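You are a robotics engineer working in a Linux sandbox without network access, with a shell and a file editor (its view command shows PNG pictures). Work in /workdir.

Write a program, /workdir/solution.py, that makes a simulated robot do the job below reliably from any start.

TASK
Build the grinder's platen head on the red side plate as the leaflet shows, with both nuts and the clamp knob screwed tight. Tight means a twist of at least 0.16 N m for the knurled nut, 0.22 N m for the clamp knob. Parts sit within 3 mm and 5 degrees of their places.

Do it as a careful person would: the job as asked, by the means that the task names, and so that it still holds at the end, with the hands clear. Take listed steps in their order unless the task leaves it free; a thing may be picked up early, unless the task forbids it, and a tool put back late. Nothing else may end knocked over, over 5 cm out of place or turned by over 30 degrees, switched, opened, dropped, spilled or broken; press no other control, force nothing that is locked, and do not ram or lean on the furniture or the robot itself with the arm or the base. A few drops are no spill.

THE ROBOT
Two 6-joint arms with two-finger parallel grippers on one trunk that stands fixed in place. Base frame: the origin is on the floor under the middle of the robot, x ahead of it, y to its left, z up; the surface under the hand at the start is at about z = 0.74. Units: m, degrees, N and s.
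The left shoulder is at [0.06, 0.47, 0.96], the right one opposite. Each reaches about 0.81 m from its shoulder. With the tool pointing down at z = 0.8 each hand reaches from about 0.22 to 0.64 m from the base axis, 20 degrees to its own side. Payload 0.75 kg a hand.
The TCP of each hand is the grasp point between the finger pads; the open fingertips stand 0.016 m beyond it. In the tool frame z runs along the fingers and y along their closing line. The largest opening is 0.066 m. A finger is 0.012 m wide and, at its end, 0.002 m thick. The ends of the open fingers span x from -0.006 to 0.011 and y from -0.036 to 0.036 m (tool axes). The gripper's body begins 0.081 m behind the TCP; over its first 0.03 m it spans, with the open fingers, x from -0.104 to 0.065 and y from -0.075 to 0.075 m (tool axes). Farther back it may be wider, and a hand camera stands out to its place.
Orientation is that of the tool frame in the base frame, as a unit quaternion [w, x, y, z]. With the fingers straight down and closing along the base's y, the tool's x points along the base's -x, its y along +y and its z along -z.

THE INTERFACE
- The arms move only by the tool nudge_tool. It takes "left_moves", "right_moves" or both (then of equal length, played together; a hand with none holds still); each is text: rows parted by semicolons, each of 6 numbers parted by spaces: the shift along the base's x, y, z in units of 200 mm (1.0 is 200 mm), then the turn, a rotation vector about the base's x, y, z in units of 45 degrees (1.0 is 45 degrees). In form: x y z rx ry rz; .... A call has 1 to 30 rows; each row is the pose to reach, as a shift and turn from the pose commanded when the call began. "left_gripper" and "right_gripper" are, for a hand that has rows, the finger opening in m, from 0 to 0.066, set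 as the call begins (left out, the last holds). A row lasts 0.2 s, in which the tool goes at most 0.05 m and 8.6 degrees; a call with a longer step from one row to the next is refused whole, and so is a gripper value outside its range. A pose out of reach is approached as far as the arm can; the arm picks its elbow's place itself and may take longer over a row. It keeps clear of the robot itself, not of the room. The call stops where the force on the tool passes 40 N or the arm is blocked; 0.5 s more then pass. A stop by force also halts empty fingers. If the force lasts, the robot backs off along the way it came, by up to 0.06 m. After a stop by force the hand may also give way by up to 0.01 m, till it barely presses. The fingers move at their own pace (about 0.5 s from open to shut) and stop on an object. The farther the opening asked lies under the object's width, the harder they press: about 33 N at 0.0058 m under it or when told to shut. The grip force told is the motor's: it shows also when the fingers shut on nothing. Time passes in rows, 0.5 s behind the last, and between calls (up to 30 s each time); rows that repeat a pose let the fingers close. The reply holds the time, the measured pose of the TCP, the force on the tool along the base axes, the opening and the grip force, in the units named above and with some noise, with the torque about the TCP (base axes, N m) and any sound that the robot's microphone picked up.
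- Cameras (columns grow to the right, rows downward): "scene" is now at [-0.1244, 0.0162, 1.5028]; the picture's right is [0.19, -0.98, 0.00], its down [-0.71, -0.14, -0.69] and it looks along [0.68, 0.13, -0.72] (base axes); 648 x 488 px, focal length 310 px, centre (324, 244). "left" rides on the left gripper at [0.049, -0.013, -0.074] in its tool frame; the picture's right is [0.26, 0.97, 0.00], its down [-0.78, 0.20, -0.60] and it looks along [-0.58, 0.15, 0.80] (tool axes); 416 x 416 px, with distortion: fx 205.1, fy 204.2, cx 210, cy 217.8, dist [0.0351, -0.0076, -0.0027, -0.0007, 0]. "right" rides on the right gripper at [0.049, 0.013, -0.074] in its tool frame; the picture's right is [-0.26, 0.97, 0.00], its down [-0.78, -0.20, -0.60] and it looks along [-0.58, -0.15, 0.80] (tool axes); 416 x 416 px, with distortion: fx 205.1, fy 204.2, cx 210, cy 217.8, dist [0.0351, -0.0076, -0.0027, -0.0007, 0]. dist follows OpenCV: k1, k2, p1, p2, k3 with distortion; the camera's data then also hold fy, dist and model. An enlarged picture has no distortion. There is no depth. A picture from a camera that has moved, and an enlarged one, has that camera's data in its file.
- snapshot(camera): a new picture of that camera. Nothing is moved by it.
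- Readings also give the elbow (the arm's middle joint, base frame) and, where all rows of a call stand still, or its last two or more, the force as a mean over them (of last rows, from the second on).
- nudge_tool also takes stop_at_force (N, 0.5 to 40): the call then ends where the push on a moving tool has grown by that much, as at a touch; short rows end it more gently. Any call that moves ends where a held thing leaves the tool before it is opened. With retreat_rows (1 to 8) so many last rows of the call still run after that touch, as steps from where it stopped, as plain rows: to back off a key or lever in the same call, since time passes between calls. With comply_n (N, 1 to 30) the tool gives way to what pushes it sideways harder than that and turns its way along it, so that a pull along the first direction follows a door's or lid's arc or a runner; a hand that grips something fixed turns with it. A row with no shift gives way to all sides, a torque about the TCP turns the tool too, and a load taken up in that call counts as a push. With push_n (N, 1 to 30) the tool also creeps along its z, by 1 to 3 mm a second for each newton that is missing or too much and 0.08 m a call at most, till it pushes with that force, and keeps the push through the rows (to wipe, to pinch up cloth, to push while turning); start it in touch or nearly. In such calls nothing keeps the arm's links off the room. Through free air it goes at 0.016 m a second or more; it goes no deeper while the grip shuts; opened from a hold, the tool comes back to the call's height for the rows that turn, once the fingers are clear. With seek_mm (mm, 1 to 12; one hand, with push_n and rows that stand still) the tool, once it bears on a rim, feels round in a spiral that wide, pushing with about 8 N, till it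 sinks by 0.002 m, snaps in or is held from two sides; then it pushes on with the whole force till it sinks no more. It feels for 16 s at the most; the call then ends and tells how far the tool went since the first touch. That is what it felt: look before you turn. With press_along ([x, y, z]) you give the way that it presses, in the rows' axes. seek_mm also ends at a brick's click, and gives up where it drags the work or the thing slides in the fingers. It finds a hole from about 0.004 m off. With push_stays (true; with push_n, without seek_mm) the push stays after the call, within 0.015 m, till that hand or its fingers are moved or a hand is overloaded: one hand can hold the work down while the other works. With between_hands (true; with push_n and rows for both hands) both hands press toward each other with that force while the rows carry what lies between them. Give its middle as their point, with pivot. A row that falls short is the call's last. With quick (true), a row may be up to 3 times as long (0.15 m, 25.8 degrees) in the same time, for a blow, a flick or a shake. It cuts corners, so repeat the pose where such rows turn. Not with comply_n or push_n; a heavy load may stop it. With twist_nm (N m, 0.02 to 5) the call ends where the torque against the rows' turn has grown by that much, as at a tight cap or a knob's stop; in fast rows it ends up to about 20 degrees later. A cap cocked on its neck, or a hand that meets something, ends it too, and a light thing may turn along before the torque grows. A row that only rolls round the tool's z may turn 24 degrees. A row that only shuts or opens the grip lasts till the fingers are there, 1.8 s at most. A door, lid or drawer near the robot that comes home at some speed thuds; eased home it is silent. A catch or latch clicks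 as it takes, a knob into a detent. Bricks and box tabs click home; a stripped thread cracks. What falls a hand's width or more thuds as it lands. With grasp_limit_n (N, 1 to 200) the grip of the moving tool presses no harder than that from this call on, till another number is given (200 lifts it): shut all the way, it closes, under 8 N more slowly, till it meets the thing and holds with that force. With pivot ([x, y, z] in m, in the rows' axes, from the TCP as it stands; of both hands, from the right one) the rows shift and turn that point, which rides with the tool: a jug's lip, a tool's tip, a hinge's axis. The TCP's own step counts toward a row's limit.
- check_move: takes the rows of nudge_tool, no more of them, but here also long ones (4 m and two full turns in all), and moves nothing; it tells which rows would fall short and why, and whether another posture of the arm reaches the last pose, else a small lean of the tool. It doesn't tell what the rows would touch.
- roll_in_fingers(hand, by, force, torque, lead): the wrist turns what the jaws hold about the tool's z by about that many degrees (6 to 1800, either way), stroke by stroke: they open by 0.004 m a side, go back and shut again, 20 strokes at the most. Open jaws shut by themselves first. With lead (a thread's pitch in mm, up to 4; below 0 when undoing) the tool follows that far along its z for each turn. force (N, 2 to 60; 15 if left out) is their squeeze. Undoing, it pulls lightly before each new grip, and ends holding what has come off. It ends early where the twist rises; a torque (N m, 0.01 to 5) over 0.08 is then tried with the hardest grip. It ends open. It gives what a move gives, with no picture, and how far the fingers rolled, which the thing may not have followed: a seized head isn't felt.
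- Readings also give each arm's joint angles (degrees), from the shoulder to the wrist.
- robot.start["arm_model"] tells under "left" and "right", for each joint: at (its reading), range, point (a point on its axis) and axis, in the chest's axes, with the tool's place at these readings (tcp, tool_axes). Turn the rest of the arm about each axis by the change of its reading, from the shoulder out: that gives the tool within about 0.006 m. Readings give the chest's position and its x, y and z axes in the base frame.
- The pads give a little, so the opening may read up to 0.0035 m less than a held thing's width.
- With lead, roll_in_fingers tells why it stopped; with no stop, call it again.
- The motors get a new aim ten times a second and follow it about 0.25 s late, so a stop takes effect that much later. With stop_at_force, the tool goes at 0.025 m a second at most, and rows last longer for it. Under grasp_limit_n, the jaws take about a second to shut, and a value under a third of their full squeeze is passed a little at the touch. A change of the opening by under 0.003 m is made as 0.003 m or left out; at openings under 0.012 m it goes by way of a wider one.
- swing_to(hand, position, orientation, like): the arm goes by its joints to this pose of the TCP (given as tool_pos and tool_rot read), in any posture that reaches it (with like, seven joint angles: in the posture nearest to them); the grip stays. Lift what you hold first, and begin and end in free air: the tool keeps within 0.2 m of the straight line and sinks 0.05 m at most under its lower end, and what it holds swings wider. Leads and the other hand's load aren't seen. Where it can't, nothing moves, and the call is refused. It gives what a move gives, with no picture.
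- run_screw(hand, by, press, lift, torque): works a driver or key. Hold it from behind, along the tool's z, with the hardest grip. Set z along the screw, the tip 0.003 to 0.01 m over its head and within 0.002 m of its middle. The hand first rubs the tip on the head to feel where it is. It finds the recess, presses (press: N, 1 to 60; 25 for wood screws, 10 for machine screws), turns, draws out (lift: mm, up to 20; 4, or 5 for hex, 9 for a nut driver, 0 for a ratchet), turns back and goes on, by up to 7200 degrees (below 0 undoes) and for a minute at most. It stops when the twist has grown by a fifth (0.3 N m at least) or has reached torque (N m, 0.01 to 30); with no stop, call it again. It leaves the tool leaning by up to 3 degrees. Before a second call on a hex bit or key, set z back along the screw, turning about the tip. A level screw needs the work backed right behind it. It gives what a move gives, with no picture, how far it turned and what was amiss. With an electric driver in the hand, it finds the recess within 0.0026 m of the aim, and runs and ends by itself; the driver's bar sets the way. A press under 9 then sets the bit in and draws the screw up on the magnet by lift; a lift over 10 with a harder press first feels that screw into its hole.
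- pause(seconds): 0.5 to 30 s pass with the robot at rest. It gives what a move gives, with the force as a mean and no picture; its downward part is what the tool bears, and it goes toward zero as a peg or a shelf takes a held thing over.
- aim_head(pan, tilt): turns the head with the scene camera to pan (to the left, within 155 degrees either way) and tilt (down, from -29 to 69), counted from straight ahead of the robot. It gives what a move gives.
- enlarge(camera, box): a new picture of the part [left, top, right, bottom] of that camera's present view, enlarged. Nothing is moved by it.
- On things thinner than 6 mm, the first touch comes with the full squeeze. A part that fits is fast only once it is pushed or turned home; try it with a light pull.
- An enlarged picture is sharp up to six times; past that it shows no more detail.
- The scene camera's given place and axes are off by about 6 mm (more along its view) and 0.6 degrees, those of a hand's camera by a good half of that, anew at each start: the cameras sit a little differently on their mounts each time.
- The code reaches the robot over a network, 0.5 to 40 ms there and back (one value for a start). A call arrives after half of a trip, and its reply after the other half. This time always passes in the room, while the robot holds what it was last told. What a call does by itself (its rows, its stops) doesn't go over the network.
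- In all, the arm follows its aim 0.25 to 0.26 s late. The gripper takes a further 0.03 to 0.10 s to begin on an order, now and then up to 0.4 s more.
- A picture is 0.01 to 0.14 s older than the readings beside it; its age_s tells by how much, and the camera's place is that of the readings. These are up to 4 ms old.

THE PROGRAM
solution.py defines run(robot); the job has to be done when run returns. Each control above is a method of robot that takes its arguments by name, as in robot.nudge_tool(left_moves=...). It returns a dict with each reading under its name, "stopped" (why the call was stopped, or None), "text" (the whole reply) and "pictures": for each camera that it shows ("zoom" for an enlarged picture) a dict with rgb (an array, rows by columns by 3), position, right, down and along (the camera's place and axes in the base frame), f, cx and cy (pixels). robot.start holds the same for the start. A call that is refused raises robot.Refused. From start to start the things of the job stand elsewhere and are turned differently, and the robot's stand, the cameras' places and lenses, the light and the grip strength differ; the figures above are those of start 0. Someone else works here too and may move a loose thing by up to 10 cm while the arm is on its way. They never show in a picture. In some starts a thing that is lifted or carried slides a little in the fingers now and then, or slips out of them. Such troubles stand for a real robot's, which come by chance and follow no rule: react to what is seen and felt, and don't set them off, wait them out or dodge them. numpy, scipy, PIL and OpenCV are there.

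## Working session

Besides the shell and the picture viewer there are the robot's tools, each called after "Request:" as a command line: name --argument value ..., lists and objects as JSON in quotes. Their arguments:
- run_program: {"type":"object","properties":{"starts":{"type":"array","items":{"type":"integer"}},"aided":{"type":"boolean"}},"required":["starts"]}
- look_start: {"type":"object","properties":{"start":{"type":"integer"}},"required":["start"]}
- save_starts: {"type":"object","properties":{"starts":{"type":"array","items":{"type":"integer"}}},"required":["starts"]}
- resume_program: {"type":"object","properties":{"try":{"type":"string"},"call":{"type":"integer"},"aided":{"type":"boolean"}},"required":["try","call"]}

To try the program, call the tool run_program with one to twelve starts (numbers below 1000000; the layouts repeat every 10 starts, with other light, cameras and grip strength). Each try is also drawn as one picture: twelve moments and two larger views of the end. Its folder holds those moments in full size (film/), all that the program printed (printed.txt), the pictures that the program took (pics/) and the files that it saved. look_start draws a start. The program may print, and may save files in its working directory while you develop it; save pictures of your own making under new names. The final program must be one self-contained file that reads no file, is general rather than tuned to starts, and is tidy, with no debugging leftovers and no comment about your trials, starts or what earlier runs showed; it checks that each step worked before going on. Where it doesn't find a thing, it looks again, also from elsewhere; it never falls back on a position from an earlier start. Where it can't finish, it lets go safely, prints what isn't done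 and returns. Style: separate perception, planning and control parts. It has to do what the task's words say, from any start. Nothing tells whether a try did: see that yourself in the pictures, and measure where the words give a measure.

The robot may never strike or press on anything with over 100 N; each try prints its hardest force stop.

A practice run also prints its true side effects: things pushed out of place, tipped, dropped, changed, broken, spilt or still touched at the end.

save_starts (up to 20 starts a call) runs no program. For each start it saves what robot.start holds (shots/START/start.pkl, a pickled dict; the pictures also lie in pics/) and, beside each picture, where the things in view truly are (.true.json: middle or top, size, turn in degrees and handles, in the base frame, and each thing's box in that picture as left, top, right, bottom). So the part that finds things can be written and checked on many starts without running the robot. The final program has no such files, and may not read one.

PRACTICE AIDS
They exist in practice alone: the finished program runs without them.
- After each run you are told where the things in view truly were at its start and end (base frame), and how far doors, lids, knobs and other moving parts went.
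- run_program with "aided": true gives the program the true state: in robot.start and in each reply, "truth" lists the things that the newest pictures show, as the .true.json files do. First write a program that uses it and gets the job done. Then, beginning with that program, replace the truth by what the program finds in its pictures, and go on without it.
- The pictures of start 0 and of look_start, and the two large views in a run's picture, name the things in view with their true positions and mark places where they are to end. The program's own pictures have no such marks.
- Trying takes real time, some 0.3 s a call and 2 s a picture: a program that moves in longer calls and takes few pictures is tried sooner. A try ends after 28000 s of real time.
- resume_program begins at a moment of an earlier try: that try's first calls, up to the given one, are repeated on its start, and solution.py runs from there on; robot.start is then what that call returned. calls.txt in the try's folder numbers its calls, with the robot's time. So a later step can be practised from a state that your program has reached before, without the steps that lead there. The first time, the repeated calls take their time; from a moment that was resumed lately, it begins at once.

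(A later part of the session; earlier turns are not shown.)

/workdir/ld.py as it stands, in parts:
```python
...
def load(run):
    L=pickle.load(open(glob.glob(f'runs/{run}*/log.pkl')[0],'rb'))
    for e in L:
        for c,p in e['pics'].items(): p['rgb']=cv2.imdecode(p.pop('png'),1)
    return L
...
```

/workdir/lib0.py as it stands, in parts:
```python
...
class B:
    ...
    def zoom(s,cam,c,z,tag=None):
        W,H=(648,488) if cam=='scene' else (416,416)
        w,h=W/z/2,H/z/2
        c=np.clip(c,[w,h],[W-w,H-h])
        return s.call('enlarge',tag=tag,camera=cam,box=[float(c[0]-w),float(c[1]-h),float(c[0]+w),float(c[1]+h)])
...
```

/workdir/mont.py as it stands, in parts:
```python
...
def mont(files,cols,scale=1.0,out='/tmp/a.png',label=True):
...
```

```bash
cd /workdir; cat src/70_job.py src/90_dbg.py; cat rs.py build.py dv.py mont.py
```

```text
# ======================================================================================
# The job
# ======================================================================================

class Job:
    def __init__(self, robot):
        self.robot = robot
        self.arms = {side: Arm(robot, side) for side in AXLES}
        self.scene = Camera(robot, "scene")
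        self.scene_eye = None
        self.bench = None

    # ---- getting about ------------------------------------------------------------------

    def parking(self, arm):
        return hand_pose((0.26, 0.55 * np.sign(arm.kinematics.shoulder[1]), 1.01), 0, 0)

    def park(self, arm):
        if apart(arm.tips[:3, 3], self.parking(arm)[:3, 3]) > 0.04:
            self.travel(arm, self.parking(arm))

    def travel(self, arm, goal, opening=None):
        points = hand_points(max(arm.opening, opening or 0))
        if arm.load:
            points = np.vstack([points, apply(arm.held, arm.load.kind.hull[::2])])
        arm.local = np.eye(4)
        if not arm.sure:
            arm.swing(within_reach(arm.calibration, raised(arm.tips, 20 * MM)))
        arm.follow(route(arm.calibration, self.bench.solids(arm.load), points, arm.tips, goal), opening=opening)

    def give_way_to(self, arm):
        for other in self.arms.values():
            if other is not arm:
                self.park(other)

    # ---- looking ------------------------------------------------------------------------

    def find_plate(self):
        for pan, tilt in ((0, 46), (25, 42), (-25, 42), (0, 58)):
            self.robot.aim_head(pan=pan, tilt=tilt)
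            wide = self.scene.photo(None)
            for place in spot_plate(wide):
                view = self.scene.photo(wide.eye, place + block((-90, 90), (-150, 150), (0, 90)))
                fit = fit_plate(view, place)
                show(view, [(PLATE, fit.pose)], "plate %.2f" % fit.quality)  #DBG
                if fit.quality > 0.7:
                    origin = view.on_level(view.pixels(fit.pose[:3, 3]), PLATE_TOP)
                    self.bench = Bench(frame(origin) @ turn(2, heading(fit.pose)))
                    self.scene_eye = self.bench.plate @ inverse(fit.pose) @ view.eye
                    say("plate", origin * 1000, heading(fit.pose) / DEG, fit.quality)  #DBG
                    return
        raise Trouble("the red plate was not found")

    def scene_view(self, low, high):
        view = self.scene.photo(self.scene_eye, grid(*zip(low, high), (TABLE, TABLE + 0.05)))
        view.eye = self.scene_eye
        view.screens = self.bench.fixture().at(self.bench.plate).solids
        return view

    def survey(self):
        """Finds the loose parts and the bare table with the scene camera."""
        for arm in self.arms.values():
            self.park(arm)
        bench = self.bench
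        views = [self.scene_view((x, y), (x + 0.3, y + 0.36))
                 for x in (0.26, 0.49) for y in bench.plate[1, 3] + np.array([-0.56, -0.22, 0.1])]
        fitted = [thing for thing in bench.things if thing.fitted]
        wanted = {kind: count - sum(thing.kind is kind for thing in fitted)
                  for kind, count in STOCK.items()}
        found = find_parts(views, wanted)
        bench.things = fitted + [Thing(sighting.kind, sighting.pose) for sighting in found]
        say("found", [(s.kind.name, round(float(s.score), 2), (s.pose[:2, 3] * 1000).round().astype(int).tolist()) for s in found])  #DBG
        places = grid(np.arange(0.28, 0.44, 0.01), span(0.12, 0.01), (TABLE,))
        radii = bare_table(self.scene_view((0.18, -0.22), (0.54, 0.22)), places)
        bench.free_spots = np.c_[places[:, :2], radii]

    def calibrate_fingertips(self, arm):
        arm.grip(0.045)
        view = arm.photo(apply(arm.tips, block((-15, 15), (-35, 35), (-15, 5))))
        view.eye, view.screens = inverse(arm.calibration.tips_in_camera), []
        fit = fit_fingertips(view, arm.opening)
        show(view, [(fingertip_shape(arm.opening), fit.pose)], "tips %.2f" % fit.quality)  #DBG
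        say("tips", arm.side, fit.pose[:3, 3] * 1000, fit.quality)  #DBG
        if fit.quality > 0.75:
            arm.calibration.mount = frame(-fit.pose[:3, 3]) @ arm.calibration.mount
        arm.grip(WIDEST)
        return fit.quality > 0.75

    def fix(self, arm, slack, close=None):
        """Corrects the arm's idea of where it is from a look at the plate."""
        plate = self.bench.plate
        screens = arm.load.kind.shape.at(arm.tips @ arm.held).solids if arm.load else []
        views = [arm.photo(None, screens)] + ([arm.photo(close, screens)] if close is not None else [])
        fixture = self.bench.fixture()
        for reach in (slack, 2.5 * slack):
            fit = fit_fixture(views, fixture, plate, reach)
            if fit.quality > 0.6 and fit.count > 60:
                break
        else:
            show(views[0], [(fixture, fit.pose)], "nofix %.2f" % fit.quality)  #DBG
            say("no fix", fit.quality, fit.count)  #DBG
            return False
        show(views[0], [(fixture, fit.pose)], "fix %.2f" % fit.quality)  #DBG
        before = arm.tips  #DBG
        seen = inverse(views[0].eye) @ fit.pose
        arm.calibration.learn(arm.joints, seen, plate, fit.information)
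        arm.local = plate @ inverse(seen) @ inverse(arm.calibration.camera(arm.joints))
        say(" fix", fit.quality, fit.count, difference(arm.tips, before)[:3] * 1000, difference(arm.tips, before)[3:] / DEG)  #DBG
        return True

    def calibrate(self, arm):
        """Looks at the plate from several postures to learn the arm's errors."""
        self.give_way_to(arm)
        target = apply(self.bench.plate, 0.7 * AXLES[arm.side])
        azimuth = bearing_to(arm.calibration, target)
        fingertips, fixes = False, 0
        for aside, tilt, back, height in ((0, 5, 0.13, 0.18), (50, 0, 0.12, 0.15), (-50, 0, 0.12, 0.15),
                                          (0, 25, 0.11, 0.135), (0, -8, 0.2, 0.135), (0, 0, 0.22, 0.07),
                                          (30, 15, 0.15, 0.18), (-30, 15, 0.15, 0.14)):
            toward = azimuth + 0.4 * aside * DEG
            place = target - back * np.array([np.cos(toward), np.sin(toward), 0]) + height * UP
            pose = hand_pose(place, azimuth + aside * DEG, tilt * DEG)
            self.travel(arm, within_reach(arm.calibration, pose))
            fingertips = fingertips or self.calibrate_fingertips(arm)
            fixes += self.fix(arm, (45, 20, 15, 12, 8)[min(fixes, 4)] * MM)
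            if fixes >= 6 and fingertips:
                return
        if fixes < 4 or not fingertips:
            raise Trouble("the %s hand's camera could not be calibrated" % arm.side)

    def look_at(self, arm, thing, slack, spread):
        """Fits a part, near where it is thought to be, in a close view from a hand."""
        kind = thing.kind
        margin = block(*[(-4 - slack / MM, 4 + slack / MM)] * 3)
        region = (apply(thing.pose, kind.hull[::3])[:, None] + margin).reshape(-1, 3)
        view = arm.photo(region, self.bench.solids(thing))
        fit = fit_part([view], kind, thing.pose, slack, spread)
        show(view, [(kind.shape, fit.pose)], "part %.2f" % fit.quality)  #DBG
        say(" look", kind.name, fit.quality, fit.count, difference(fit.pose, thing.pose)[:3] * 1000, difference(fit.pose, thing.pose)[3:] / DEG)  #DBG
        return fit

    def look_in_hand(self, arm):
        """Measures how the part lies in the fingers."""
        thing = arm.load
        thing.pose = arm.tips @ arm.held
        self.check_grip(arm)
        yaw = 2 * DEG * (thing.kind is PLATEN)
        for slack, spread in ((3 * MM, freedom(2 * MM, 2 * MM, 1.5 * DEG, yaw)),
                              (8 * MM, freedom(5 * MM, 5 * MM, 6 * DEG, 2 * yaw))):
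            fit = self.look_at(arm, thing, slack, spread)
            if fit.quality > 0.55:
                thing.pose = fit.pose
                arm.held = inverse(arm.tips) @ fit.pose
                true_pose(arm, thing)  #DBG
                return
        raise Trouble("the %s is not seen in the fingers" % thing.kind.name)

    def look_at_seat(self, arm, thing):
        """How far above where it should be a part is seen, or None if it is not seen there."""
        fit = self.look_at(arm, thing, 3 * MM, freedom(2 * MM, 4 * MM))
        true_pose(None, thing)  #DBG
        if fit.quality > 0.55 and fit.count > 25 and apart(fit.pose[:3, 3], thing.place) < 3 * MM:
            return fit.pose[2, 3] - thing.place[2]
        return None

    # ---- handling -----------------------------------------------------------------------

    def check_grip(self, arm):
        kind = arm.load.kind
        if not -5 * MM < arm.opening - grip_width(kind) < 3 * MM:
            raise Trouble("the %s is not held properly" % kind.name)

    def pick(self, arm, thing, carry):
        kind = thing.kind
        thing.pose = carry.source
        rise = kind.height - HOLDS[kind]
        self.travel(arm, raised(thing.pose @ carry.approach, rise + 2 * HOVER), carry.opening)
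        for slack, height in ((12 * MM, 8 * MM), (3 * MM, 4 * MM)):
            fit = self.look_at(arm, thing, slack, freedom(5 * MM, 3 * MM, 0, 0.1 * (kind is PLATEN)))
            if fit.quality < 0.5:
                raise Trouble("the %s is not where it was" % kind.name)
            thing.pose = fit.pose
            arm.settle(raised(thing.pose @ carry.approach, rise + height), 1.2 * MM, 3 * MM)
        goal = thing.pose @ carry.approach
        arm.line(goal)
        there = arm.settle(goal, 1.3 * MM, max(1.0 * MM, kind.height / 20))
        say(" at grasp", difference(arm.tips, goal)[:3] * 1000)  #DBG
        if not there:
            raise Trouble("the fingers did not get round the %s" % kind.name)
        arm.grip(0.0)
        say(" gripped", arm.opening * 1000, arm.reply[arm.side + "_gripper_force"], difference(arm.tips, goal)[:3] * 1000)  #DBG
        arm.load, arm.held = thing, inverse(arm.tips) @ goal @ inverse(carry.grasp)
        self.check_grip(arm)
        arm.line(raised(arm.tips, 25 * MM), 5 * MM, free=False)
        self.look_in_hand(arm)

    def release(self, arm, opening):
        thing = arm.load
        thing.pose = arm.tips @ arm.held
        arm.grip(opening)
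        arm.load = None

    def lower(self, arm, goal, start, end):
        """Lowers the part to a height over its goal, unless it binds; returns where it got to."""
        for height in np.linspace(start, end, int(np.ceil((start - end) / (13 * MM))) + 1)[1:]:
            target = raised(goal, height) @ inverse(arm.held)
            arm.line(target, 3 * MM, free=False)
            miss = difference(arm.tips, target)
            say("  lower", height * 1000, miss[:3] * 1000, arm.opening * 1000)  #DBG
            if miss[2] > 6 * MM or np.linalg.norm(miss[:2]) > 4 * MM:
                break
        return height + miss[2]

    def enter(self, arm, carry, seat):
        """Brings the part over its pin and starts it onto that; returns its height then."""
        def hand_at(height):
            return raised(carry.goal, height) @ inverse(arm.held)

        self.travel(arm, hand_at(seat.entry + HOVER))
        for _ in range(4):
            self.fix(arm, 4 * MM, apply(seat.pose, block((-35, 35), (-35, 35), (-10, seat.entry / MM))))
            self.look_in_hand(arm)
            arm.settle(hand_at(seat.entry + 4 * MM))
            say(" at entry", difference(arm.tips, hand_at(seat.entry + 4 * MM))[:3] * 1000)  #DBG
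            true_pose(arm, arm.load)  #DBG
            depth = 6 * MM if seat.thread else 9 * MM
            height = self.lower(arm, carry.goal, seat.entry + 4 * MM, seat.entry - depth)
            if seat.entry - height > (0.8 * MM if seat.thread else 4.5 * MM):
                return height
            arm.line(hand_at(seat.entry + HOVER), 5 * MM)
        raise Trouble("the %s does not go on" % arm.load.kind.name)

    def stroke(self, arm, carry, angle, piece, torques, limit):
        """Turns the held part clockwise, piece by piece, until the twist passes the limit.

        Returns the angle that was turned and the last twist beyond that of free running.
        """
        pose, pieces = arm.load.pose, int(np.ceil(angle / piece))
        for angles in np.linspace(0, angle, pieces * int(piece / (6 * DEG)) + 1)[1:].reshape(pieces, -1):
            arm.follow([pose @ turn(2, -turned) @ inverse(arm.held) for turned in angles], free=False)
            torques.append(arm.reply[arm.side + "_ft_torque"][2])
            twisting = torques[-1] - min(np.median(torques), 0.12)
            if twisting > limit:
                break
        return angles[-1], twisting

    def screw(self, arm, thing, carry, seat, height):
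        """Runs a part down its thread from a height, stroke by stroke, until it is tight."""
        thread = seat.thread
        torques, turned, stiff, firm = [], 0.0, 0, 0
        for count in range(120):
            if not arm.load:
                arm.settle(raised(carry.goal, height) @ carry.grasp, 1.5 * MM, 2.5 * MM)
                arm.grip(0.0)
                arm.load, arm.held = thing, inverse(carry.grasp)
                self.check_grip(arm)
            thing.pose = raised(carry.goal, height - (4 if turned < np.pi else 1.5) * MM)
            if stiff:
                angle, twisting = self.stroke(arm, carry, 26 * DEG, 13 * DEG, torques, 1.6 * thread.torque)
            else:
                piece = (37 if height > 1.2 * thread.pitch else 19) * DEG
                angle, twisting = self.stroke(arm, carry, carry.stroke, piece, torques, 0.6 * thread.torque)
            stiff = stiff + 1 if twisting > 0.6 * thread.torque else 0
            firm = firm + (twisting > thread.torque) if stiff else 0
            turned += angle
            height = max(height - thread.pitch * angle / (2 * np.pi), 0.0)
            say("  stroke", count, height * 1000, angle / DEG, np.round(torques[-3:], 2).tolist(), stiff, firm, arm.opening * 1000, [(t['centre'], t['yaw'], t['tilt']) for t in TRUTH.get('now', []) if NAMES.get(t['name']) is thing.kind and apart(t['centre'], seat.pose[:3, 3]) < 0.03])  #DBG
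            self.release(arm, carry.opening)
            thing.pose = raised(carry.goal, height)
            arm.follow([thing.pose @ turn(2, back) @ carry.grasp
                        for back in np.linspace(-angle, 0, int(angle / (7 * DEG)) + 2)])
            done = firm >= 3 or stiff >= 8
            if done or count % 4 == 0:
                above = self.look_at_seat(arm, thing)
                if above is None:
                    raise Trouble("the %s is not on its thread" % thing.kind.name)
                if done and height + above > 3.5 * MM:
                    raise Trouble("the %s is jammed" % thing.kind.name)
                if abs(above) > 2.5 * MM:
                    height = max(height + above, 0.0)
            if done:
                if not firm:
                    print("The %s is at its stop, but its twist reads low." % thing.kind.name)
                return
            if turned * thread.pitch / (2 * np.pi) > 2 * thread.travel:
                break
        raise Trouble("the %s did not come tight" % thing.kind.name)

    def withdraw(self, arm, thing, carry, seat):
        """Lifts the open hand off a part that it has put down, and checks the part's seat."""
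        top = max(thing.kind.height, seat.entry) + carry.goal[2, 3]
        arm.line(raised(arm.tips, top + HOVER - arm.tips[2, 3]), 10 * MM)
        thing.pose = carry.goal
        if seat.entry:
            above = self.look_at_seat(arm, thing)
            if above is None or above > 3.5 * MM:
                raise Trouble("the %s is not seated" % thing.kind.name)
            thing.fitted = True

    def put(self, arm, carry, seat):
        thing = arm.load
        if seat.entry:
            height = self.enter(arm, carry, seat)
        else:
            height = HOVER
            self.travel(arm, raised(carry.goal, height) @ inverse(arm.held))
            self.look_in_hand(arm)
        if seat.thread:
            self.screw(arm, thing, carry, seat, seat.thread.travel)
        else:
            self.lower(arm, carry.goal, height, -1.5 * MM)
            self.release(arm, carry.opening)
        self.withdraw(arm, thing, carry, seat)

    # ---- the steps ----------------------------------------------------------------------

    def stand_clear(self):
        """Lets go and lifts the hands."""
        for arm in self.arms.values():
            if arm.load:
                self.release(arm, min(max(arm.opening, grip_width(arm.load.kind)) + 14 * MM, WIDEST))
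            if arm.tips[2, 3] < 0.92:
                arm.line(within_reach(arm.calibration, raised(arm.tips, 0.92 - arm.tips[2, 3])))

    def take_up(self, thing, seat):
        """Looks whether a part is on its pin after some trouble, and goes on from there."""
        kind = thing.kind
        thing.pose = seat.pose
        carry = min((Planner(side, arm.calibration, self.bench, thing).plan(seat)
                     for side, arm in self.arms.items()), key=first)
        arm = self.arms[carry.side]
        self.give_way_to(arm)
        rise = max(kind.height, seat.entry) + seat.entry * bool(seat.thread) + HOVER - HOLDS[kind]
        self.travel(arm, raised(carry.goal @ carry.grasp, rise), carry.opening)
        self.fix(arm, 4 * MM)
        hull = apply(carry.goal, kind.hull)
        view = arm.photo(np.vstack([hull - 8 * MM, hull + 8 * MM + seat.entry * UP]), self.bench.solids(thing))
        fit = fit_on_pin(view, kind, carry.goal, seat.entry)
        show(view, [(kind.shape, fit.pose)], "part pin %.2f" % fit.quality)  #DBG
        height = fit.pose[2, 3] - seat.pose[2, 3]
        say(" on pin", fit.quality, fit.count, difference(fit.pose, carry.goal)[:3] * 1000)  #DBG
        if fit.quality < 0.6 or fit.count < 25 or apart(fit.pose[:3, 3], thing.place) > 4 * MM:
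            return False
        thing.pose = fit.pose
        if seat.thread:
            self.screw(arm, thing, carry, seat, np.clip(height, 0, seat.thread.travel))
            self.withdraw(arm, thing, carry, seat)
        elif height < 3.5 * MM:
            thing.pose, thing.fitted = carry.goal, True
        return True

    def bring(self, kind, seat):
        """Gets a part of this kind onto its seat, and tries anew after each trouble."""
        calibrations = {side: arm.calibration for side, arm in self.arms.items()}
        thing, near_seat, trouble = None, False, None
        for _ in range(10):
            try:
                if trouble:
                    self.stand_clear()
                    if not (near_seat and self.take_up(thing, seat)):
                        near_seat = False
                        self.survey()
                    elif thing.fitted:
                        return
                    trouble = None
                thing, carry, goal = choose_carry(calibrations, self.bench, kind, seat)
                arm = self.arms[carry.side]
                say("CARRY", kind.name, carry.side, "cost", float(carry.cost), "tilt", 180 - lean(carry.grasp) / DEG, 180 - lean(carry.approach) / DEG, "from", carry.source[:3, 3] * 1000, heading(carry.source) / DEG, "to", carry.goal[:3, 3] * 1000, heading(carry.goal) / DEG, "stroke", carry.stroke / DEG)  #DBG
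                self.give_way_to(arm)
                self.pick(arm, thing, carry)
                near_seat = goal is seat
                self.put(arm, carry, goal)
                if thing.fitted:
                    return
            except (Trouble, self.robot.Refused) as error:
                trouble = error
                say("TROUBLE", trouble)  #DBG
                print(CALLS[0], str(trouble)[:100])  #DBG
                checkpoint(self, 'trouble')  #DBG
        raise Trouble(trouble)

    def prepare(self):
        for arm in self.arms.values():
            arm.swing(self.parking(arm))
        self.find_plate()
        self.survey()
        for arm in self.arms.values():
            self.calibrate(arm)

    def assemble(self):
        steps = assembly_steps(self.bench.plate)
        for kind, where, seat in steps[len(self.bench.things) - len(self.bench.loose()):]:
            checkpoint(self, kind.name.replace(' ', ''))  #DBG
            self.bring(kind, seat)
        checkpoint(self, 'end')  #DBG
        for arm in self.arms.values():
            self.park(arm)


def run(robot):
    robot = Spy(robot)  #DBG
    job = Job(robot)
    JOB[:] = [job]  #DBG
    try:
        job.prepare()
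        job.assemble()
    except Trouble as trouble:
        print("Not done:", trouble)
    finally:  #DBG
        save()  #DBG
LOG = []
T0 = time.time()
def note(what, **kw):
    if 'reply' in kw: kw['reply'] = {k: v for k, v in kw['reply'].items() if k not in ('pictures', 'arm_model')}
    LOG.append(dict(kw, what=what, call=CALLS[0]))
CALLS = [0]
TRUTH = {}
def say(*a):
    with np.printoptions(suppress=True, precision=1, linewidth=200, floatmode='fixed'):
        s = ' '.join([str(CALLS[0])] + [('%.2f' % x if isinstance(x, float) else str(x)) for x in a])
    open('log.txt', 'a').write(s + '\n')
def show(v, items, txt=''):
    im = v.rgb[..., ::-1].copy()
    for shape, pose in items:
        e = visible_edges(v, shape, pose)
        if len(e.points) == 0: continue
        px = v.pixels(apply(pose, e.points)); o, w = edge_offsets(v, px, e, 2)
        for u, g in zip(px, (abs(o) < 1.2) & (w > .2)):
            cv2.circle(im, tuple(int(a) for a in np.round(u * 8)), 5, (0, 255, 0) if g else (255, 0, 255), -1, cv2.LINE_AA, 3)
    note('view', tag=txt, eye=v.eye, focal=v.focal, centre=v.centre, screens=v.screens if 'part' in txt else None, poses=[p for _, p in items])
    cv2.putText(im, '%d %s' % (CALLS[0], txt), (2, 14), 0, 0.5, (0, 255, 255), 1)
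    cv2.imwrite('v%04d_%s.jpg' % (CALLS[0], txt.split(' ')[0]), im, [1, 88])
class Spy:
    def __init__(s, r): s._r = r; s.start = r.start; s.Refused = r.Refused
    def __getattr__(s, n):
        f = getattr(s._r, n)
        def g(**kw):
            r = f(**kw); CALLS[0] += 1
            if 'truth' in r: TRUTH['now'] = r['truth']; note('truth', truth=r['truth'])
            if r.get('stopped'): say('STOPPED', r['stopped'])
            t = r.get('text', '')
            for l in t.splitlines():
                if any(k in l.lower() for k in ('sound', 'hear', 'thud', 'click', 'crack', 'short', 'reach')): say('TEXT', l[:200])
            return r
        return g
def save(): pickle.dump(LOG, open('log.pkl', 'wb'))
JOB = []
NAMES = {'short spacer': SPACER, 'sealed bearing': BEARING, 'distance sleeve': SLEEVE, 'rubber tyred wheel': BLACK_WHEEL, 'blue idler wheel': BLUE_WHEEL, 'thrust washer': WASHER, 'knurled nut': NUT, 'clamp knob': KNOB, 'flat platen': PLATEN}
def true_pose(arm, thing):
    if 'now' not in TRUTH: return
    pose = arm.tips @ arm.held if arm else thing.pose
    c = apply(pose, np.array([-0.0108 * (thing.kind is PLATEN), 0, thing.kind.height / 2]))
    T = [t for t in TRUTH['now'] if NAMES.get(t['name']) is thing.kind]
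    if T:
        t = min(T, key=lambda t: np.linalg.norm(t['centre'] - c))
        say('   truth', (t['centre'] - c) * 1000, 'tilt', t['tilt'], 'mine', lean(pose) / DEG, 'at', t['centre'])
KINDS = {k.name: k for k in STOCK}
def checkpoint(job, tag):
    b = job.bench
    st = dict(call=CALLS[0], plate=b.plate, free=b.free_spots, scene_eye=job.scene_eye,
              things=[(t.kind.name, {k: v for k, v in vars(t).items() if k != 'kind'}) for t in b.things], arms={})
    for s, a in job.arms.items():
        c = a.calibration
        st['arms'][s] = dict(cal=dict(mount=c.mount, errors=c.errors, sightings=c.sightings), load=b.things.index(a.load) if a.load else None,
                             lens=dict(focal=a.camera.lens.focal, centre=a.camera.lens.centre, size=a.camera.lens.size),
                             own={k: getattr(a, k) for k in ('local', 'stiction', 'droop', 'held', 'aim', 'sure')})
    st['lens'] = dict(focal=job.scene.lens.focal, centre=job.scene.lens.centre, size=job.scene.lens.size)
    pickle.dump(st, open('ck%04d_%s.pkl' % (CALLS[0], tag), 'wb'))
def restore(robot, blob):
    import base64, zlib
    st = pickle.loads(zlib.decompress(base64.b64decode(blob)))
    CALLS[0] = st['call']
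    pic = dict(rgb=np.zeros((8, 8, 3), np.uint8), right=[1, 0, 0], down=[0, 1, 0], along=[0, 0, 1], position=[0, 0, 0], f=1, cx=1, cy=1)
    robot.start = dict(robot.start, pictures={k: pic for k in ('left', 'right', 'scene')})
    job = Job(robot)
    job.bench = Bench(st['plate'], [Thing(KINDS[n], **d) for n, d in st['things']], st['free'])
    job.scene_eye = st['scene_eye']; vars(job.scene.lens).update(st['lens'])
    for s, a in job.arms.items():
        d = st['arms'][s]
        vars(a.calibration).update(d['cal']); vars(a.camera.lens).update(d['lens']); vars(a).update(d['own'])
        a.load = None if d['load'] is None else job.bench.things[d['load']]
    JOB[:] = [job]
    return job
"""rs.py RUN CALL extra.py : builds solution.py that restores the checkpoint and calls main(job)"""
import sys,glob,base64,zlib,build
run,call,extra=sys.argv[1:4]
f=glob.glob('/workdir/runs/%s*/ck%04d_*.pkl'%(run,int(call)))[0]
blob=base64.b64encode(zlib.compress(open(f,'rb').read())).decode()
open('/tmp/extra.py','w').write(open(extra).read()+'''

BLOB = %r
def run(robot):
    robot = Spy(robot)
    try:
        main(restore(robot, BLOB))
    except Trouble as t:
        print("Not done:", t)
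    finally:
        save()
'''%blob)
build.build('/tmp/extra.py'); build.build(out='sol.py'); print(f)
import glob,sys,re
def build(extra=None,final=False,out='solution.py'):
    txt='\n\n'.join(open(f).read().rstrip('\n')+'\n' for f in sorted(glob.glob('/workdir/src/[0-9]*.py')) if not(final and 'dbg' in f))
    if final: txt=''.join(l for l in txt.splitlines(True) if '#DBG' not in l)
    if extra: txt+='\n\n'+open(extra).read()
    open('/workdir/'+out,'w').write(txt); compile(txt,out,'exec')
if __name__=='__main__':
    a=sys.argv[1:]
    if a==['final']: build(final=True)
    else: build(a[0] if a else None); build(out='sol.py')
from sol import *
from mont import mont
import json,glob,pickle
from PIL import Image
np.set_printoptions(suppress=True,precision=2,linewidth=220)
def pic(f):
    j=json.load(open(f+'.json')); j['rgb']=np.array(Image.open(f+'.png').convert('RGB')); return j
def overlay(v,items,scale=1,txt=None):
    im=cv2.resize(v.rgb[...,::-1],None,fx=scale,fy=scale,interpolation=cv2.INTER_CUBIC)
    for shape,pose in items:
        e=visible_edges(v,shape,pose)
        if len(e.points)==0: continue
        px=v.pixels(apply(pose,e.points)); o,w=edge_offsets(v,px,e,2)
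        for u,g in zip(px,(abs(o)<1.2)&(w>.2)): cv2.circle(im,tuple(int(a) for a in np.round(((u+.5)*scale-.5)*8)),6,(0,255,0) if g else (255,0,255),-1,cv2.LINE_AA,3)
    if txt is not None: cv2.putText(im,str(txt),(2,14),0,0.5,(0,255,255),1)
    return im
KN={'short spacer':SPACER,'sealed bearing':BEARING,'distance sleeve':SLEEVE,'rubber tyred wheel':BLACK_WHEEL,'blue idler wheel':BLUE_WHEEL,'thrust washer':WASHER,'knurled nut':NUT,'clamp knob':KNOB,'flat platen':PLATEN}
import sys,cv2,numpy as np
def mont(files,cols,scale=1.0,out='/tmp/a.png',label=True):
    ims=[]
    for f in files:
        im=cv2.imread(f) if isinstance(f,str) else f.copy()
        if scale!=1: im=cv2.resize(im,None,fx=scale,fy=scale,interpolation=cv2.INTER_AREA if scale<1 else cv2.INTER_CUBIC)
        if label and isinstance(f,str): cv2.putText(im,f.replace('runs/','').replace('pics/','')[-28:],(2,12),0,0.4,(0,255,255),1)
        ims.append(im)
    h=max(i.shape[0] for i in ims); w=max(i.shape[1] for i in ims)
    R=(len(ims)+cols-1)//cols
    W=np.zeros((R*h,cols*w,3),np.uint8)
    for k,im in enumerate(ims):
        W[(k//cols)*h:(k//cols)*h+im.shape[0],(k%cols)*w:(k%cols)*w+im.shape[1]]=im
    cv2.imwrite(out,W)
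if __name__=='__main__':
    mont(sys.argv[4:],int(sys.argv[2]),float(sys.argv[3]),sys.argv[1])
```

```bash
cd /workdir; ls runs; ls runs/019_start0 | tail -80 | tr '\n' ' '; grep -n "knob" runs/019_start0/log.txt | head -20 | cut -c1-400
```

```text
002_start1
003_start0
004_start0
004_start1
004_start2
004_start3
004_start4
004_start5
004_start6
004_start7
004_start8
004_start9
005_start0
006_start0
007_start0
008_start0
010_start0
010_start13
011_start0
012_start0
013_start0
014_start0
014_start3
015_start3
016_start0
017_start0
018_start0
019_start0
calls.txt ck0623_nut.pkl ck0800_platen.pkl ck0829_clampknob.pkl ck0833_trouble.pkl ck0844_trouble.pkl ck0855_trouble.pkl ck0866_trouble.pkl ck0877_trouble.pkl ck0888_trouble.pkl ck0899_trouble.pkl ck0910_trouble.pkl ck0921_trouble.pkl ck0932_trouble.pkl film film.png log.pkl log.txt pics printed.txt solution.py v0626_part.jpg v0629_part.jpg v0634_part.jpg v0637_fix.jpg v0638_part.jpg v0647_part.jpg v0672_part.jpg v0697_part.jpg v0723_part.jpg v0749_part.jpg v0783_part.jpg v0798_part.jpg v0800_part.jpg v0802_part.jpg v0805_part.jpg v0812_part.jpg v0815_fix.jpg v0816_part.jpg v0829_part.jpg v0833_part.jpg v0844_part.jpg v0855_part.jpg v0866_part.jpg v0877_part.jpg v0888_part.jpg v0899_part.jpg v0910_part.jpg v0921_part.jpg v0932_part.jpg 71:829 CARRY clamp knob left cost 26.90 tilt 36.00 36.00 from [535.3 210.0 757.1] -28.68 to [507.3 -10.1 804.0] -17.03 stroke 60.00
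72:833  look clamp knob 0.44 88 [-1.3  0.3  0.4] [0.0 0.0 0.0]
73:833 TROUBLE the clamp knob is not where it was
74:841 found [('clamp knob', 0.81, [535, 210])]
75:842 CARRY clamp knob left cost 26.90 tilt 36.00 36.00 from [535.3 210.1 757.1] -28.67 to [507.3 -10.1 804.0] -17.03 stroke 60.00
76:844  look clamp knob 0.44 88 [-1.1  0.7  0.3] [0.0 0.0 0.0]
77:844 TROUBLE the clamp knob is not where it was
78:852 found [('clamp knob', 0.83, [535, 210])]
79:853 CARRY clamp knob left cost 26.90 tilt 36.00 36.00 from [535.3 210.1 757.1] -28.67 to [507.3 -10.1 804.0] -17.03 stroke 60.00
80:855  look clamp knob 0.46 89 [-1.0  0.3  0.1] [-0.0  0.0  0.0]
81:855 TROUBLE the clamp knob is not where it was
82:863 found [('clamp knob', 0.81, [535, 210])]
83:864 CARRY clamp knob left cost 26.90 tilt 36.00 36.00 from [535.3 210.1 757.1] -28.67 to [507.3 -10.1 804.0] -17.03 stroke 60.00
84:866  look clamp knob 0.47 93 [-1.2  0.4  0.1] [-0.0  0.0 -0.0]
85:866 TROUBLE the clamp knob is not where it was
86:874 found [('clamp knob', 0.83, [535, 210])]
87:875 CARRY clamp knob left cost 26.90 tilt 36.00 36.00 from [535.3 210.1 757.1] -28.67 to [507.3 -10.1 804.0] -17.03 stroke 60.00
88:877  look clamp knob 0.43 88 [-1.2  0.5  0.3] [0.0 0.0 0.0]
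89:877 TROUBLE the clamp knob is not where it was
90:885 found [('clamp knob', 0.83, [535, 210])]
```

```bash
cd /workdir; python3 mont.py /tmp/a.png 3 1.4 runs/019_start0/v0833_part.jpg runs/019_start0/v0829_part.jpg runs/019_start0/v0816_part.jpg; ls runs/007_start0/pics | tr '\n' ' '; ls start0/pics; cat shots/*/pics/000_scene.true.json 2>/dev/null | head -c 1500
```

```text
000_left.json 000_left.png 000_right.json 000_right.png 000_scene.json 000_scene.png 005_scene.json 005_scene.png 008_left.json 008_left.png 009_zoom.json 009_zoom.png 012_left.json 012_left.png 013_zoom.json 013_zoom.png 015_left.json 015_left.png 016_zoom.json 016_zoom.png 021_left.json 021_left.png 022_zoom.json 022_zoom.png 024_left.json 024_left.png 025_zoom.json 025_zoom.png 027_left.json 027_left.png 028_zoom.json 028_zoom.png 033_left.json 033_left.png 034_zoom.json 034_zoom.png 037_left.json 037_left.png 038_zoom.json 038_zoom.png 040_left.json 040_left.png 041_zoom.json 041_zoom.png 046_left.json 046_left.png 047_zoom.json 047_zoom.png 049_left.json 049_left.png 050_zoom.json 050_zoom.png 052_left.json 052_left.png 053_zoom.json 053_zoom.png 058_left.json 058_left.png 059_zoom.json 059_zoom.png 062_left.json 062_left.png 063_zoom.json 063_zoom.png 065_left.json 065_left.png 066_zoom.json 066_zoom.png 068_left.json 068_left.png 069_zoom.json 069_zoom.png 072_left.json 072_left.png 073_zoom.json 073_zoom.png 075_left.json 075_left.png 076_zoom.json 076_zoom.png 081_right.json 081_right.png 082_zoom.json 082_zoom.png 084_right.json 084_right.png 085_zoom.json 085_zoom.png 088_right.json 088_right.png 089_zoom.json 089_zoom.png 093_right.json 093_right.png 094_zoom.json 094_zoom.png 097_right.json 097_right.png 098_zoom.json 098_zoom.png 100_right.json 100_right.png 101_zoom.json 101_zoom.png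 106_right.json 106_right.png 107_zoom.json 107_zoom.png 109_right.json 109_right.png 110_zoom.json 110_zoom.png 113_right.json 113_right.png 114_zoom.json 114_zoom.png 119_right.json 119_right.png 120_zoom.json 120_zoom.png 122_right.json 122_right.png 123_zoom.json 123_zoom.png 129_right.json 129_right.png 130_zoom.json 130_zoom.png 132_right.json 132_right.png 133_zoom.json 133_zoom.png 136_right.json 136_right.png 137_zoom.json 137_zoom.png 139_right.json 139_right.png 140_zoom.json 140_zoom.png 142_right.json 142_right.png 143_zoom.json 143_zoom.png 145_right.json 145_right.png 146_zoom.json 146_zoom.png 000_left.json
000_left.png
000_right.json
000_right.png
000_scene.json
000_scene.png
{"time_s": 0.0, "things": [{"name": "short spacer", "centre": [0.409, 0.233, 0.763], "size": [0.02, 0.02, 0.012], "yaw": -96.0, "tilt": 0, "foot_top_z": [0.757, 0.769], "box": [287, 275, 294, 282]}, {"name": "sealed bearing", "centre": [0.422, 0.357, 0.762], "size": [0.032, 0.032, 0.01], "yaw": -96.0, "tilt": 0, "foot_top_z": [0.757, 0.767], "box": [247, 264, 258, 274]}, {"name": "distance sleeve", "centre": [0.452, -0.095, 0.775], "size": [0.018, 0.018, 0.036], "yaw": -93.0, "tilt": 0, "foot_top_z": [0.757, 0.793], "box": [399, 275, 407, 287]}, {"name": "rubber tyred wheel", "centre": [0.382, -0.292, 0.764], "size": [0.051, 0.051, 0.048], "yaw": -77.0, "tilt": 0, "foot_top_z": [0.74, 0.788], "box": [464, 303, 489, 328]}, {"name": "sealed bearing", "centre": [0.484, 0.35, 0.762], "size": [0.032, 0.032, 0.01], "yaw": -96.0, "tilt": 0, "foot_top_z": [0.757, 0.767], "box": [256, 250, 267, 260]}, {"name": "thrust washer", "centre": [0.546, 0.344, 0.759], "size": [0.024, 0.024, 0.005], "yaw": -96.0, "tilt": 0, "foot_top_z": [0.757, 0.762], "box": [266, 239, 273, 245]}, {"name": "short spacer",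 "centre": [0.471, 0.227, 0.763], "size": [0.02, 0.02, 0.012], "yaw": -96.0, "tilt": 0, "foot_top_z": [0.757, 0.769], "box": [294, 260, 301, 267]}, {"name": "sealed bearing", "centre": [0.416, 0.295, 0.762], "size": [0.032, 0.032, 0.01], "yaw": -96.0, "tilt": 0, "foot_top_z": [0.757, 0.767], "box": [266, 269, 277, 279]}, {"name": "distance sleeve", "centre": [0.449, -0.157, 0.775], "size": [0
```

View /tmp/a.png

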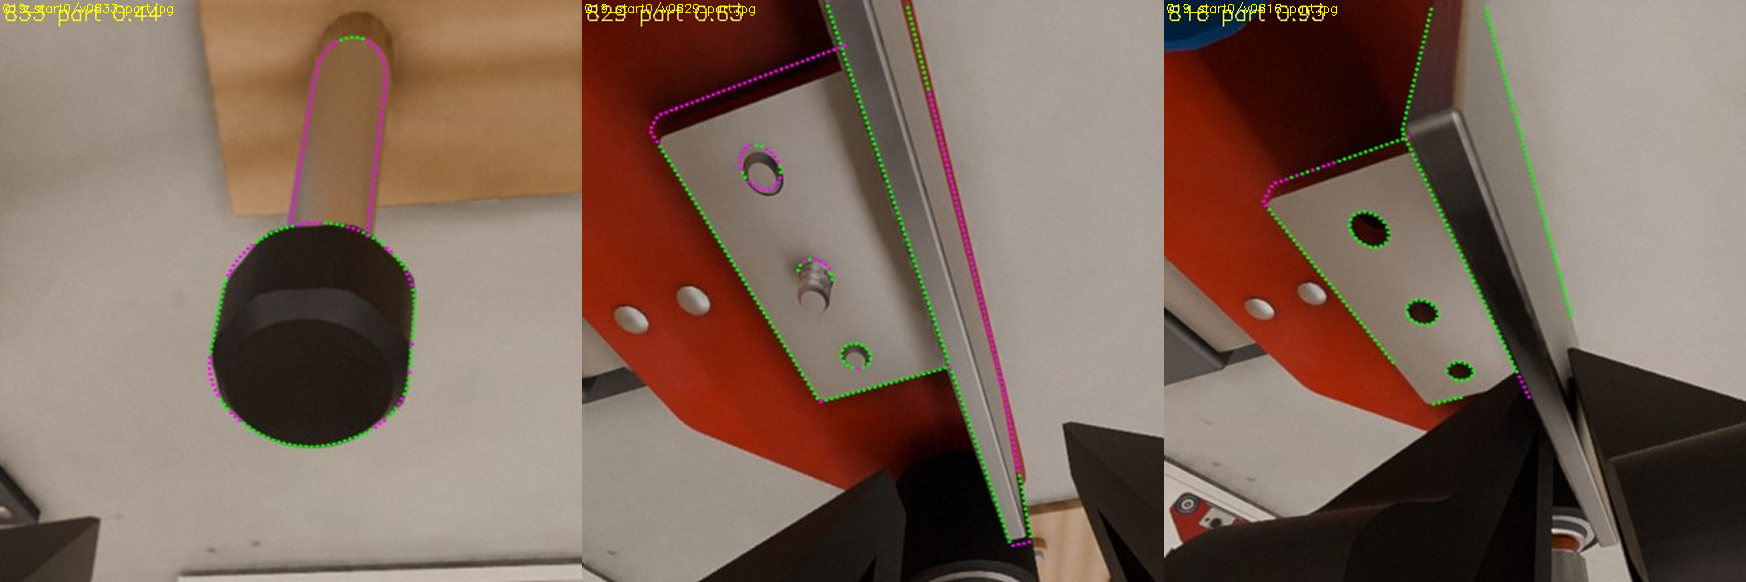

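```bash
cd /workdir; ls runs/019_start0/pics | tail -40 | tr '\n' ' '; python3 - <<'E'
import glob,json
for f in sorted(glob.glob('runs/019_start0/pics/*zoom.json'))[18:30]:
    j=json.load(open(f)); print(f[-13:], [round(x,3) for x in j['position']], round(j['f']))
import json
t=json.load(open(sorted(glob.glob('shots/*/pics/000_scene.true.json'))[0]))
for x in t['things']:
    if 'knob' in x['name'] or 'nut' in x['name'] or 'platen' in x['name']: print(x)
E
```

```text
970_zoom.json 970_zoom.png 971_zoom.json 971_zoom.png 972_zoom.json 972_zoom.png 974_zoom.json 974_zoom.png 978_zoom.json 978_zoom.png 979_zoom.json 979_zoom.png 980_zoom.json 980_zoom.png 981_zoom.json 981_zoom.png 982_zoom.json 982_zoom.png 983_zoom.json 983_zoom.png 984_zoom.json 984_zoom.png 986_zoom.json 986_zoom.png 989_zoom.json 989_zoom.png 990_zoom.json 990_zoom.png 991_zoom.json 991_zoom.png 992_zoom.json 992_zoom.png 993_zoom.json 993_zoom.png 994_zoom.json 994_zoom.png 995_zoom.json 995_zoom.png 997_zoom.json 997_zoom.png 877_zoom.json [0.454, -0.072, 0.93] 210
878_zoom.json [0.454, -0.072, 0.93] 531
879_zoom.json [0.454, -0.072, 0.93] 309
892_zoom.json [0.456, -0.072, 0.949] 389
896_zoom.json [0.454, 0.246, 0.914] 484
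899_zoom.json [-0.127, 0.037, 1.51] 854
900_zoom.json [-0.127, 0.037, 1.51] 972
901_zoom.json [-0.127, 0.037, 1.51] 1209
902_zoom.json [-0.127, 0.037, 1.51] 1080
903_zoom.json [-0.127, 0.037, 1.51] 1341
904_zoom.json [-0.127, 0.037, 1.51] 1563
905_zoom.json [-0.127, 0.037, 1.51] 769
{'name': 'flat platen', 'centre': [0.652, -0.174, 0.772], 'size': [0.116, 0.057, 0.064], 'yaw': -96.0, 'tilt': 0, 'foot_top_z': [0.74, 0.804], 'box': [408, 232, 449, 254]}
{'name': 'knurled nut', 'centre': [0.391, -0.092, 0.764], 'size': [0.03, 0.03, 0.014], 'yaw': -93.0, 'tilt': 0, 'foot_top_z': [0.757, 0.771], 'box': [395, 295, 407, 306]}
{'name': 'knurled nut', 'centre': [0.387, -0.154, 0.764], 'size': [0.03, 0.03, 0.014], 'yaw': -93.0, 'tilt': 0, 'foot_top_z': [0.757, 0.771], 'box': [418, 300, 430, 311]}
{'name': 'clamp knob', 'centre': [0.533, 0.221, 0.795], 'size': [0.034, 0.034, 0.077], 'yaw': -96.0, 'tilt': 0, 'foot_top_z': [0.757, 0.834], 'box': [298, 231, 307, 252]}
```

```bash
cd /workdir; python3 mont.py /tmp/a.png 9 0.45 runs/007_start0/pics/0[0-7]*_zoom.png runs/007_start0/pics/0[89]*_zoom.png
```

```text
(no output)
```

View /tmp/a.png

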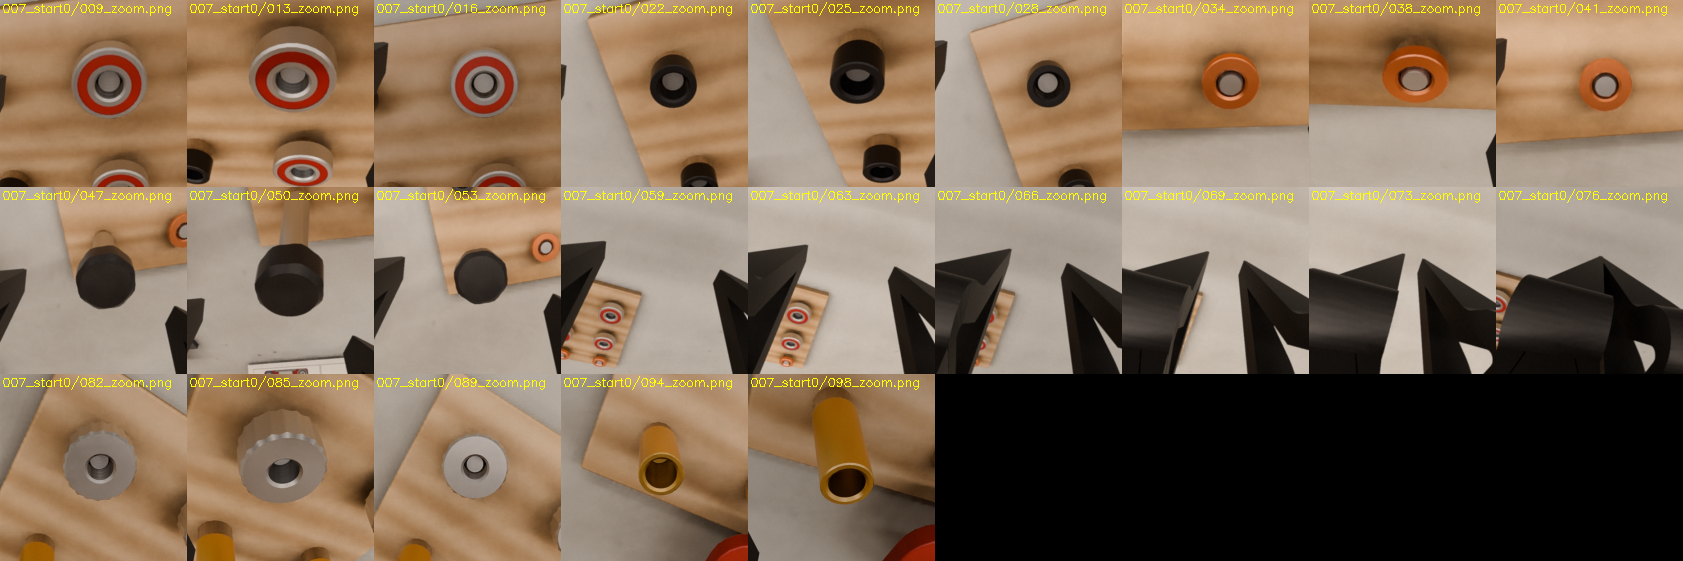

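```bash
cd /workdir; python3 - <<'E'
import cv2,numpy as np
from mont import mont
ims=[]
for f in ['runs/007_start0/pics/047_zoom.png','runs/007_start0/pics/050_zoom.png','runs/007_start0/pics/053_zoom.png','runs/019_start0/pics/896_zoom.png']:
    im=cv2.imread(f).astype(np.float32)/255
    im=(im**0.6*255).astype(np.uint8)
    if '896' not in f: im=im[20:320,80:380]; im=cv2.resize(im,(600,600),interpolation=cv2.INTER_CUBIC)
    else: im=cv2.resize(im[0:340,60:400],(600,600),interpolation=cv2.INTER_CUBIC)
    ims.append(im)
mont(ims,2)
E
```

```text
(no output)
```

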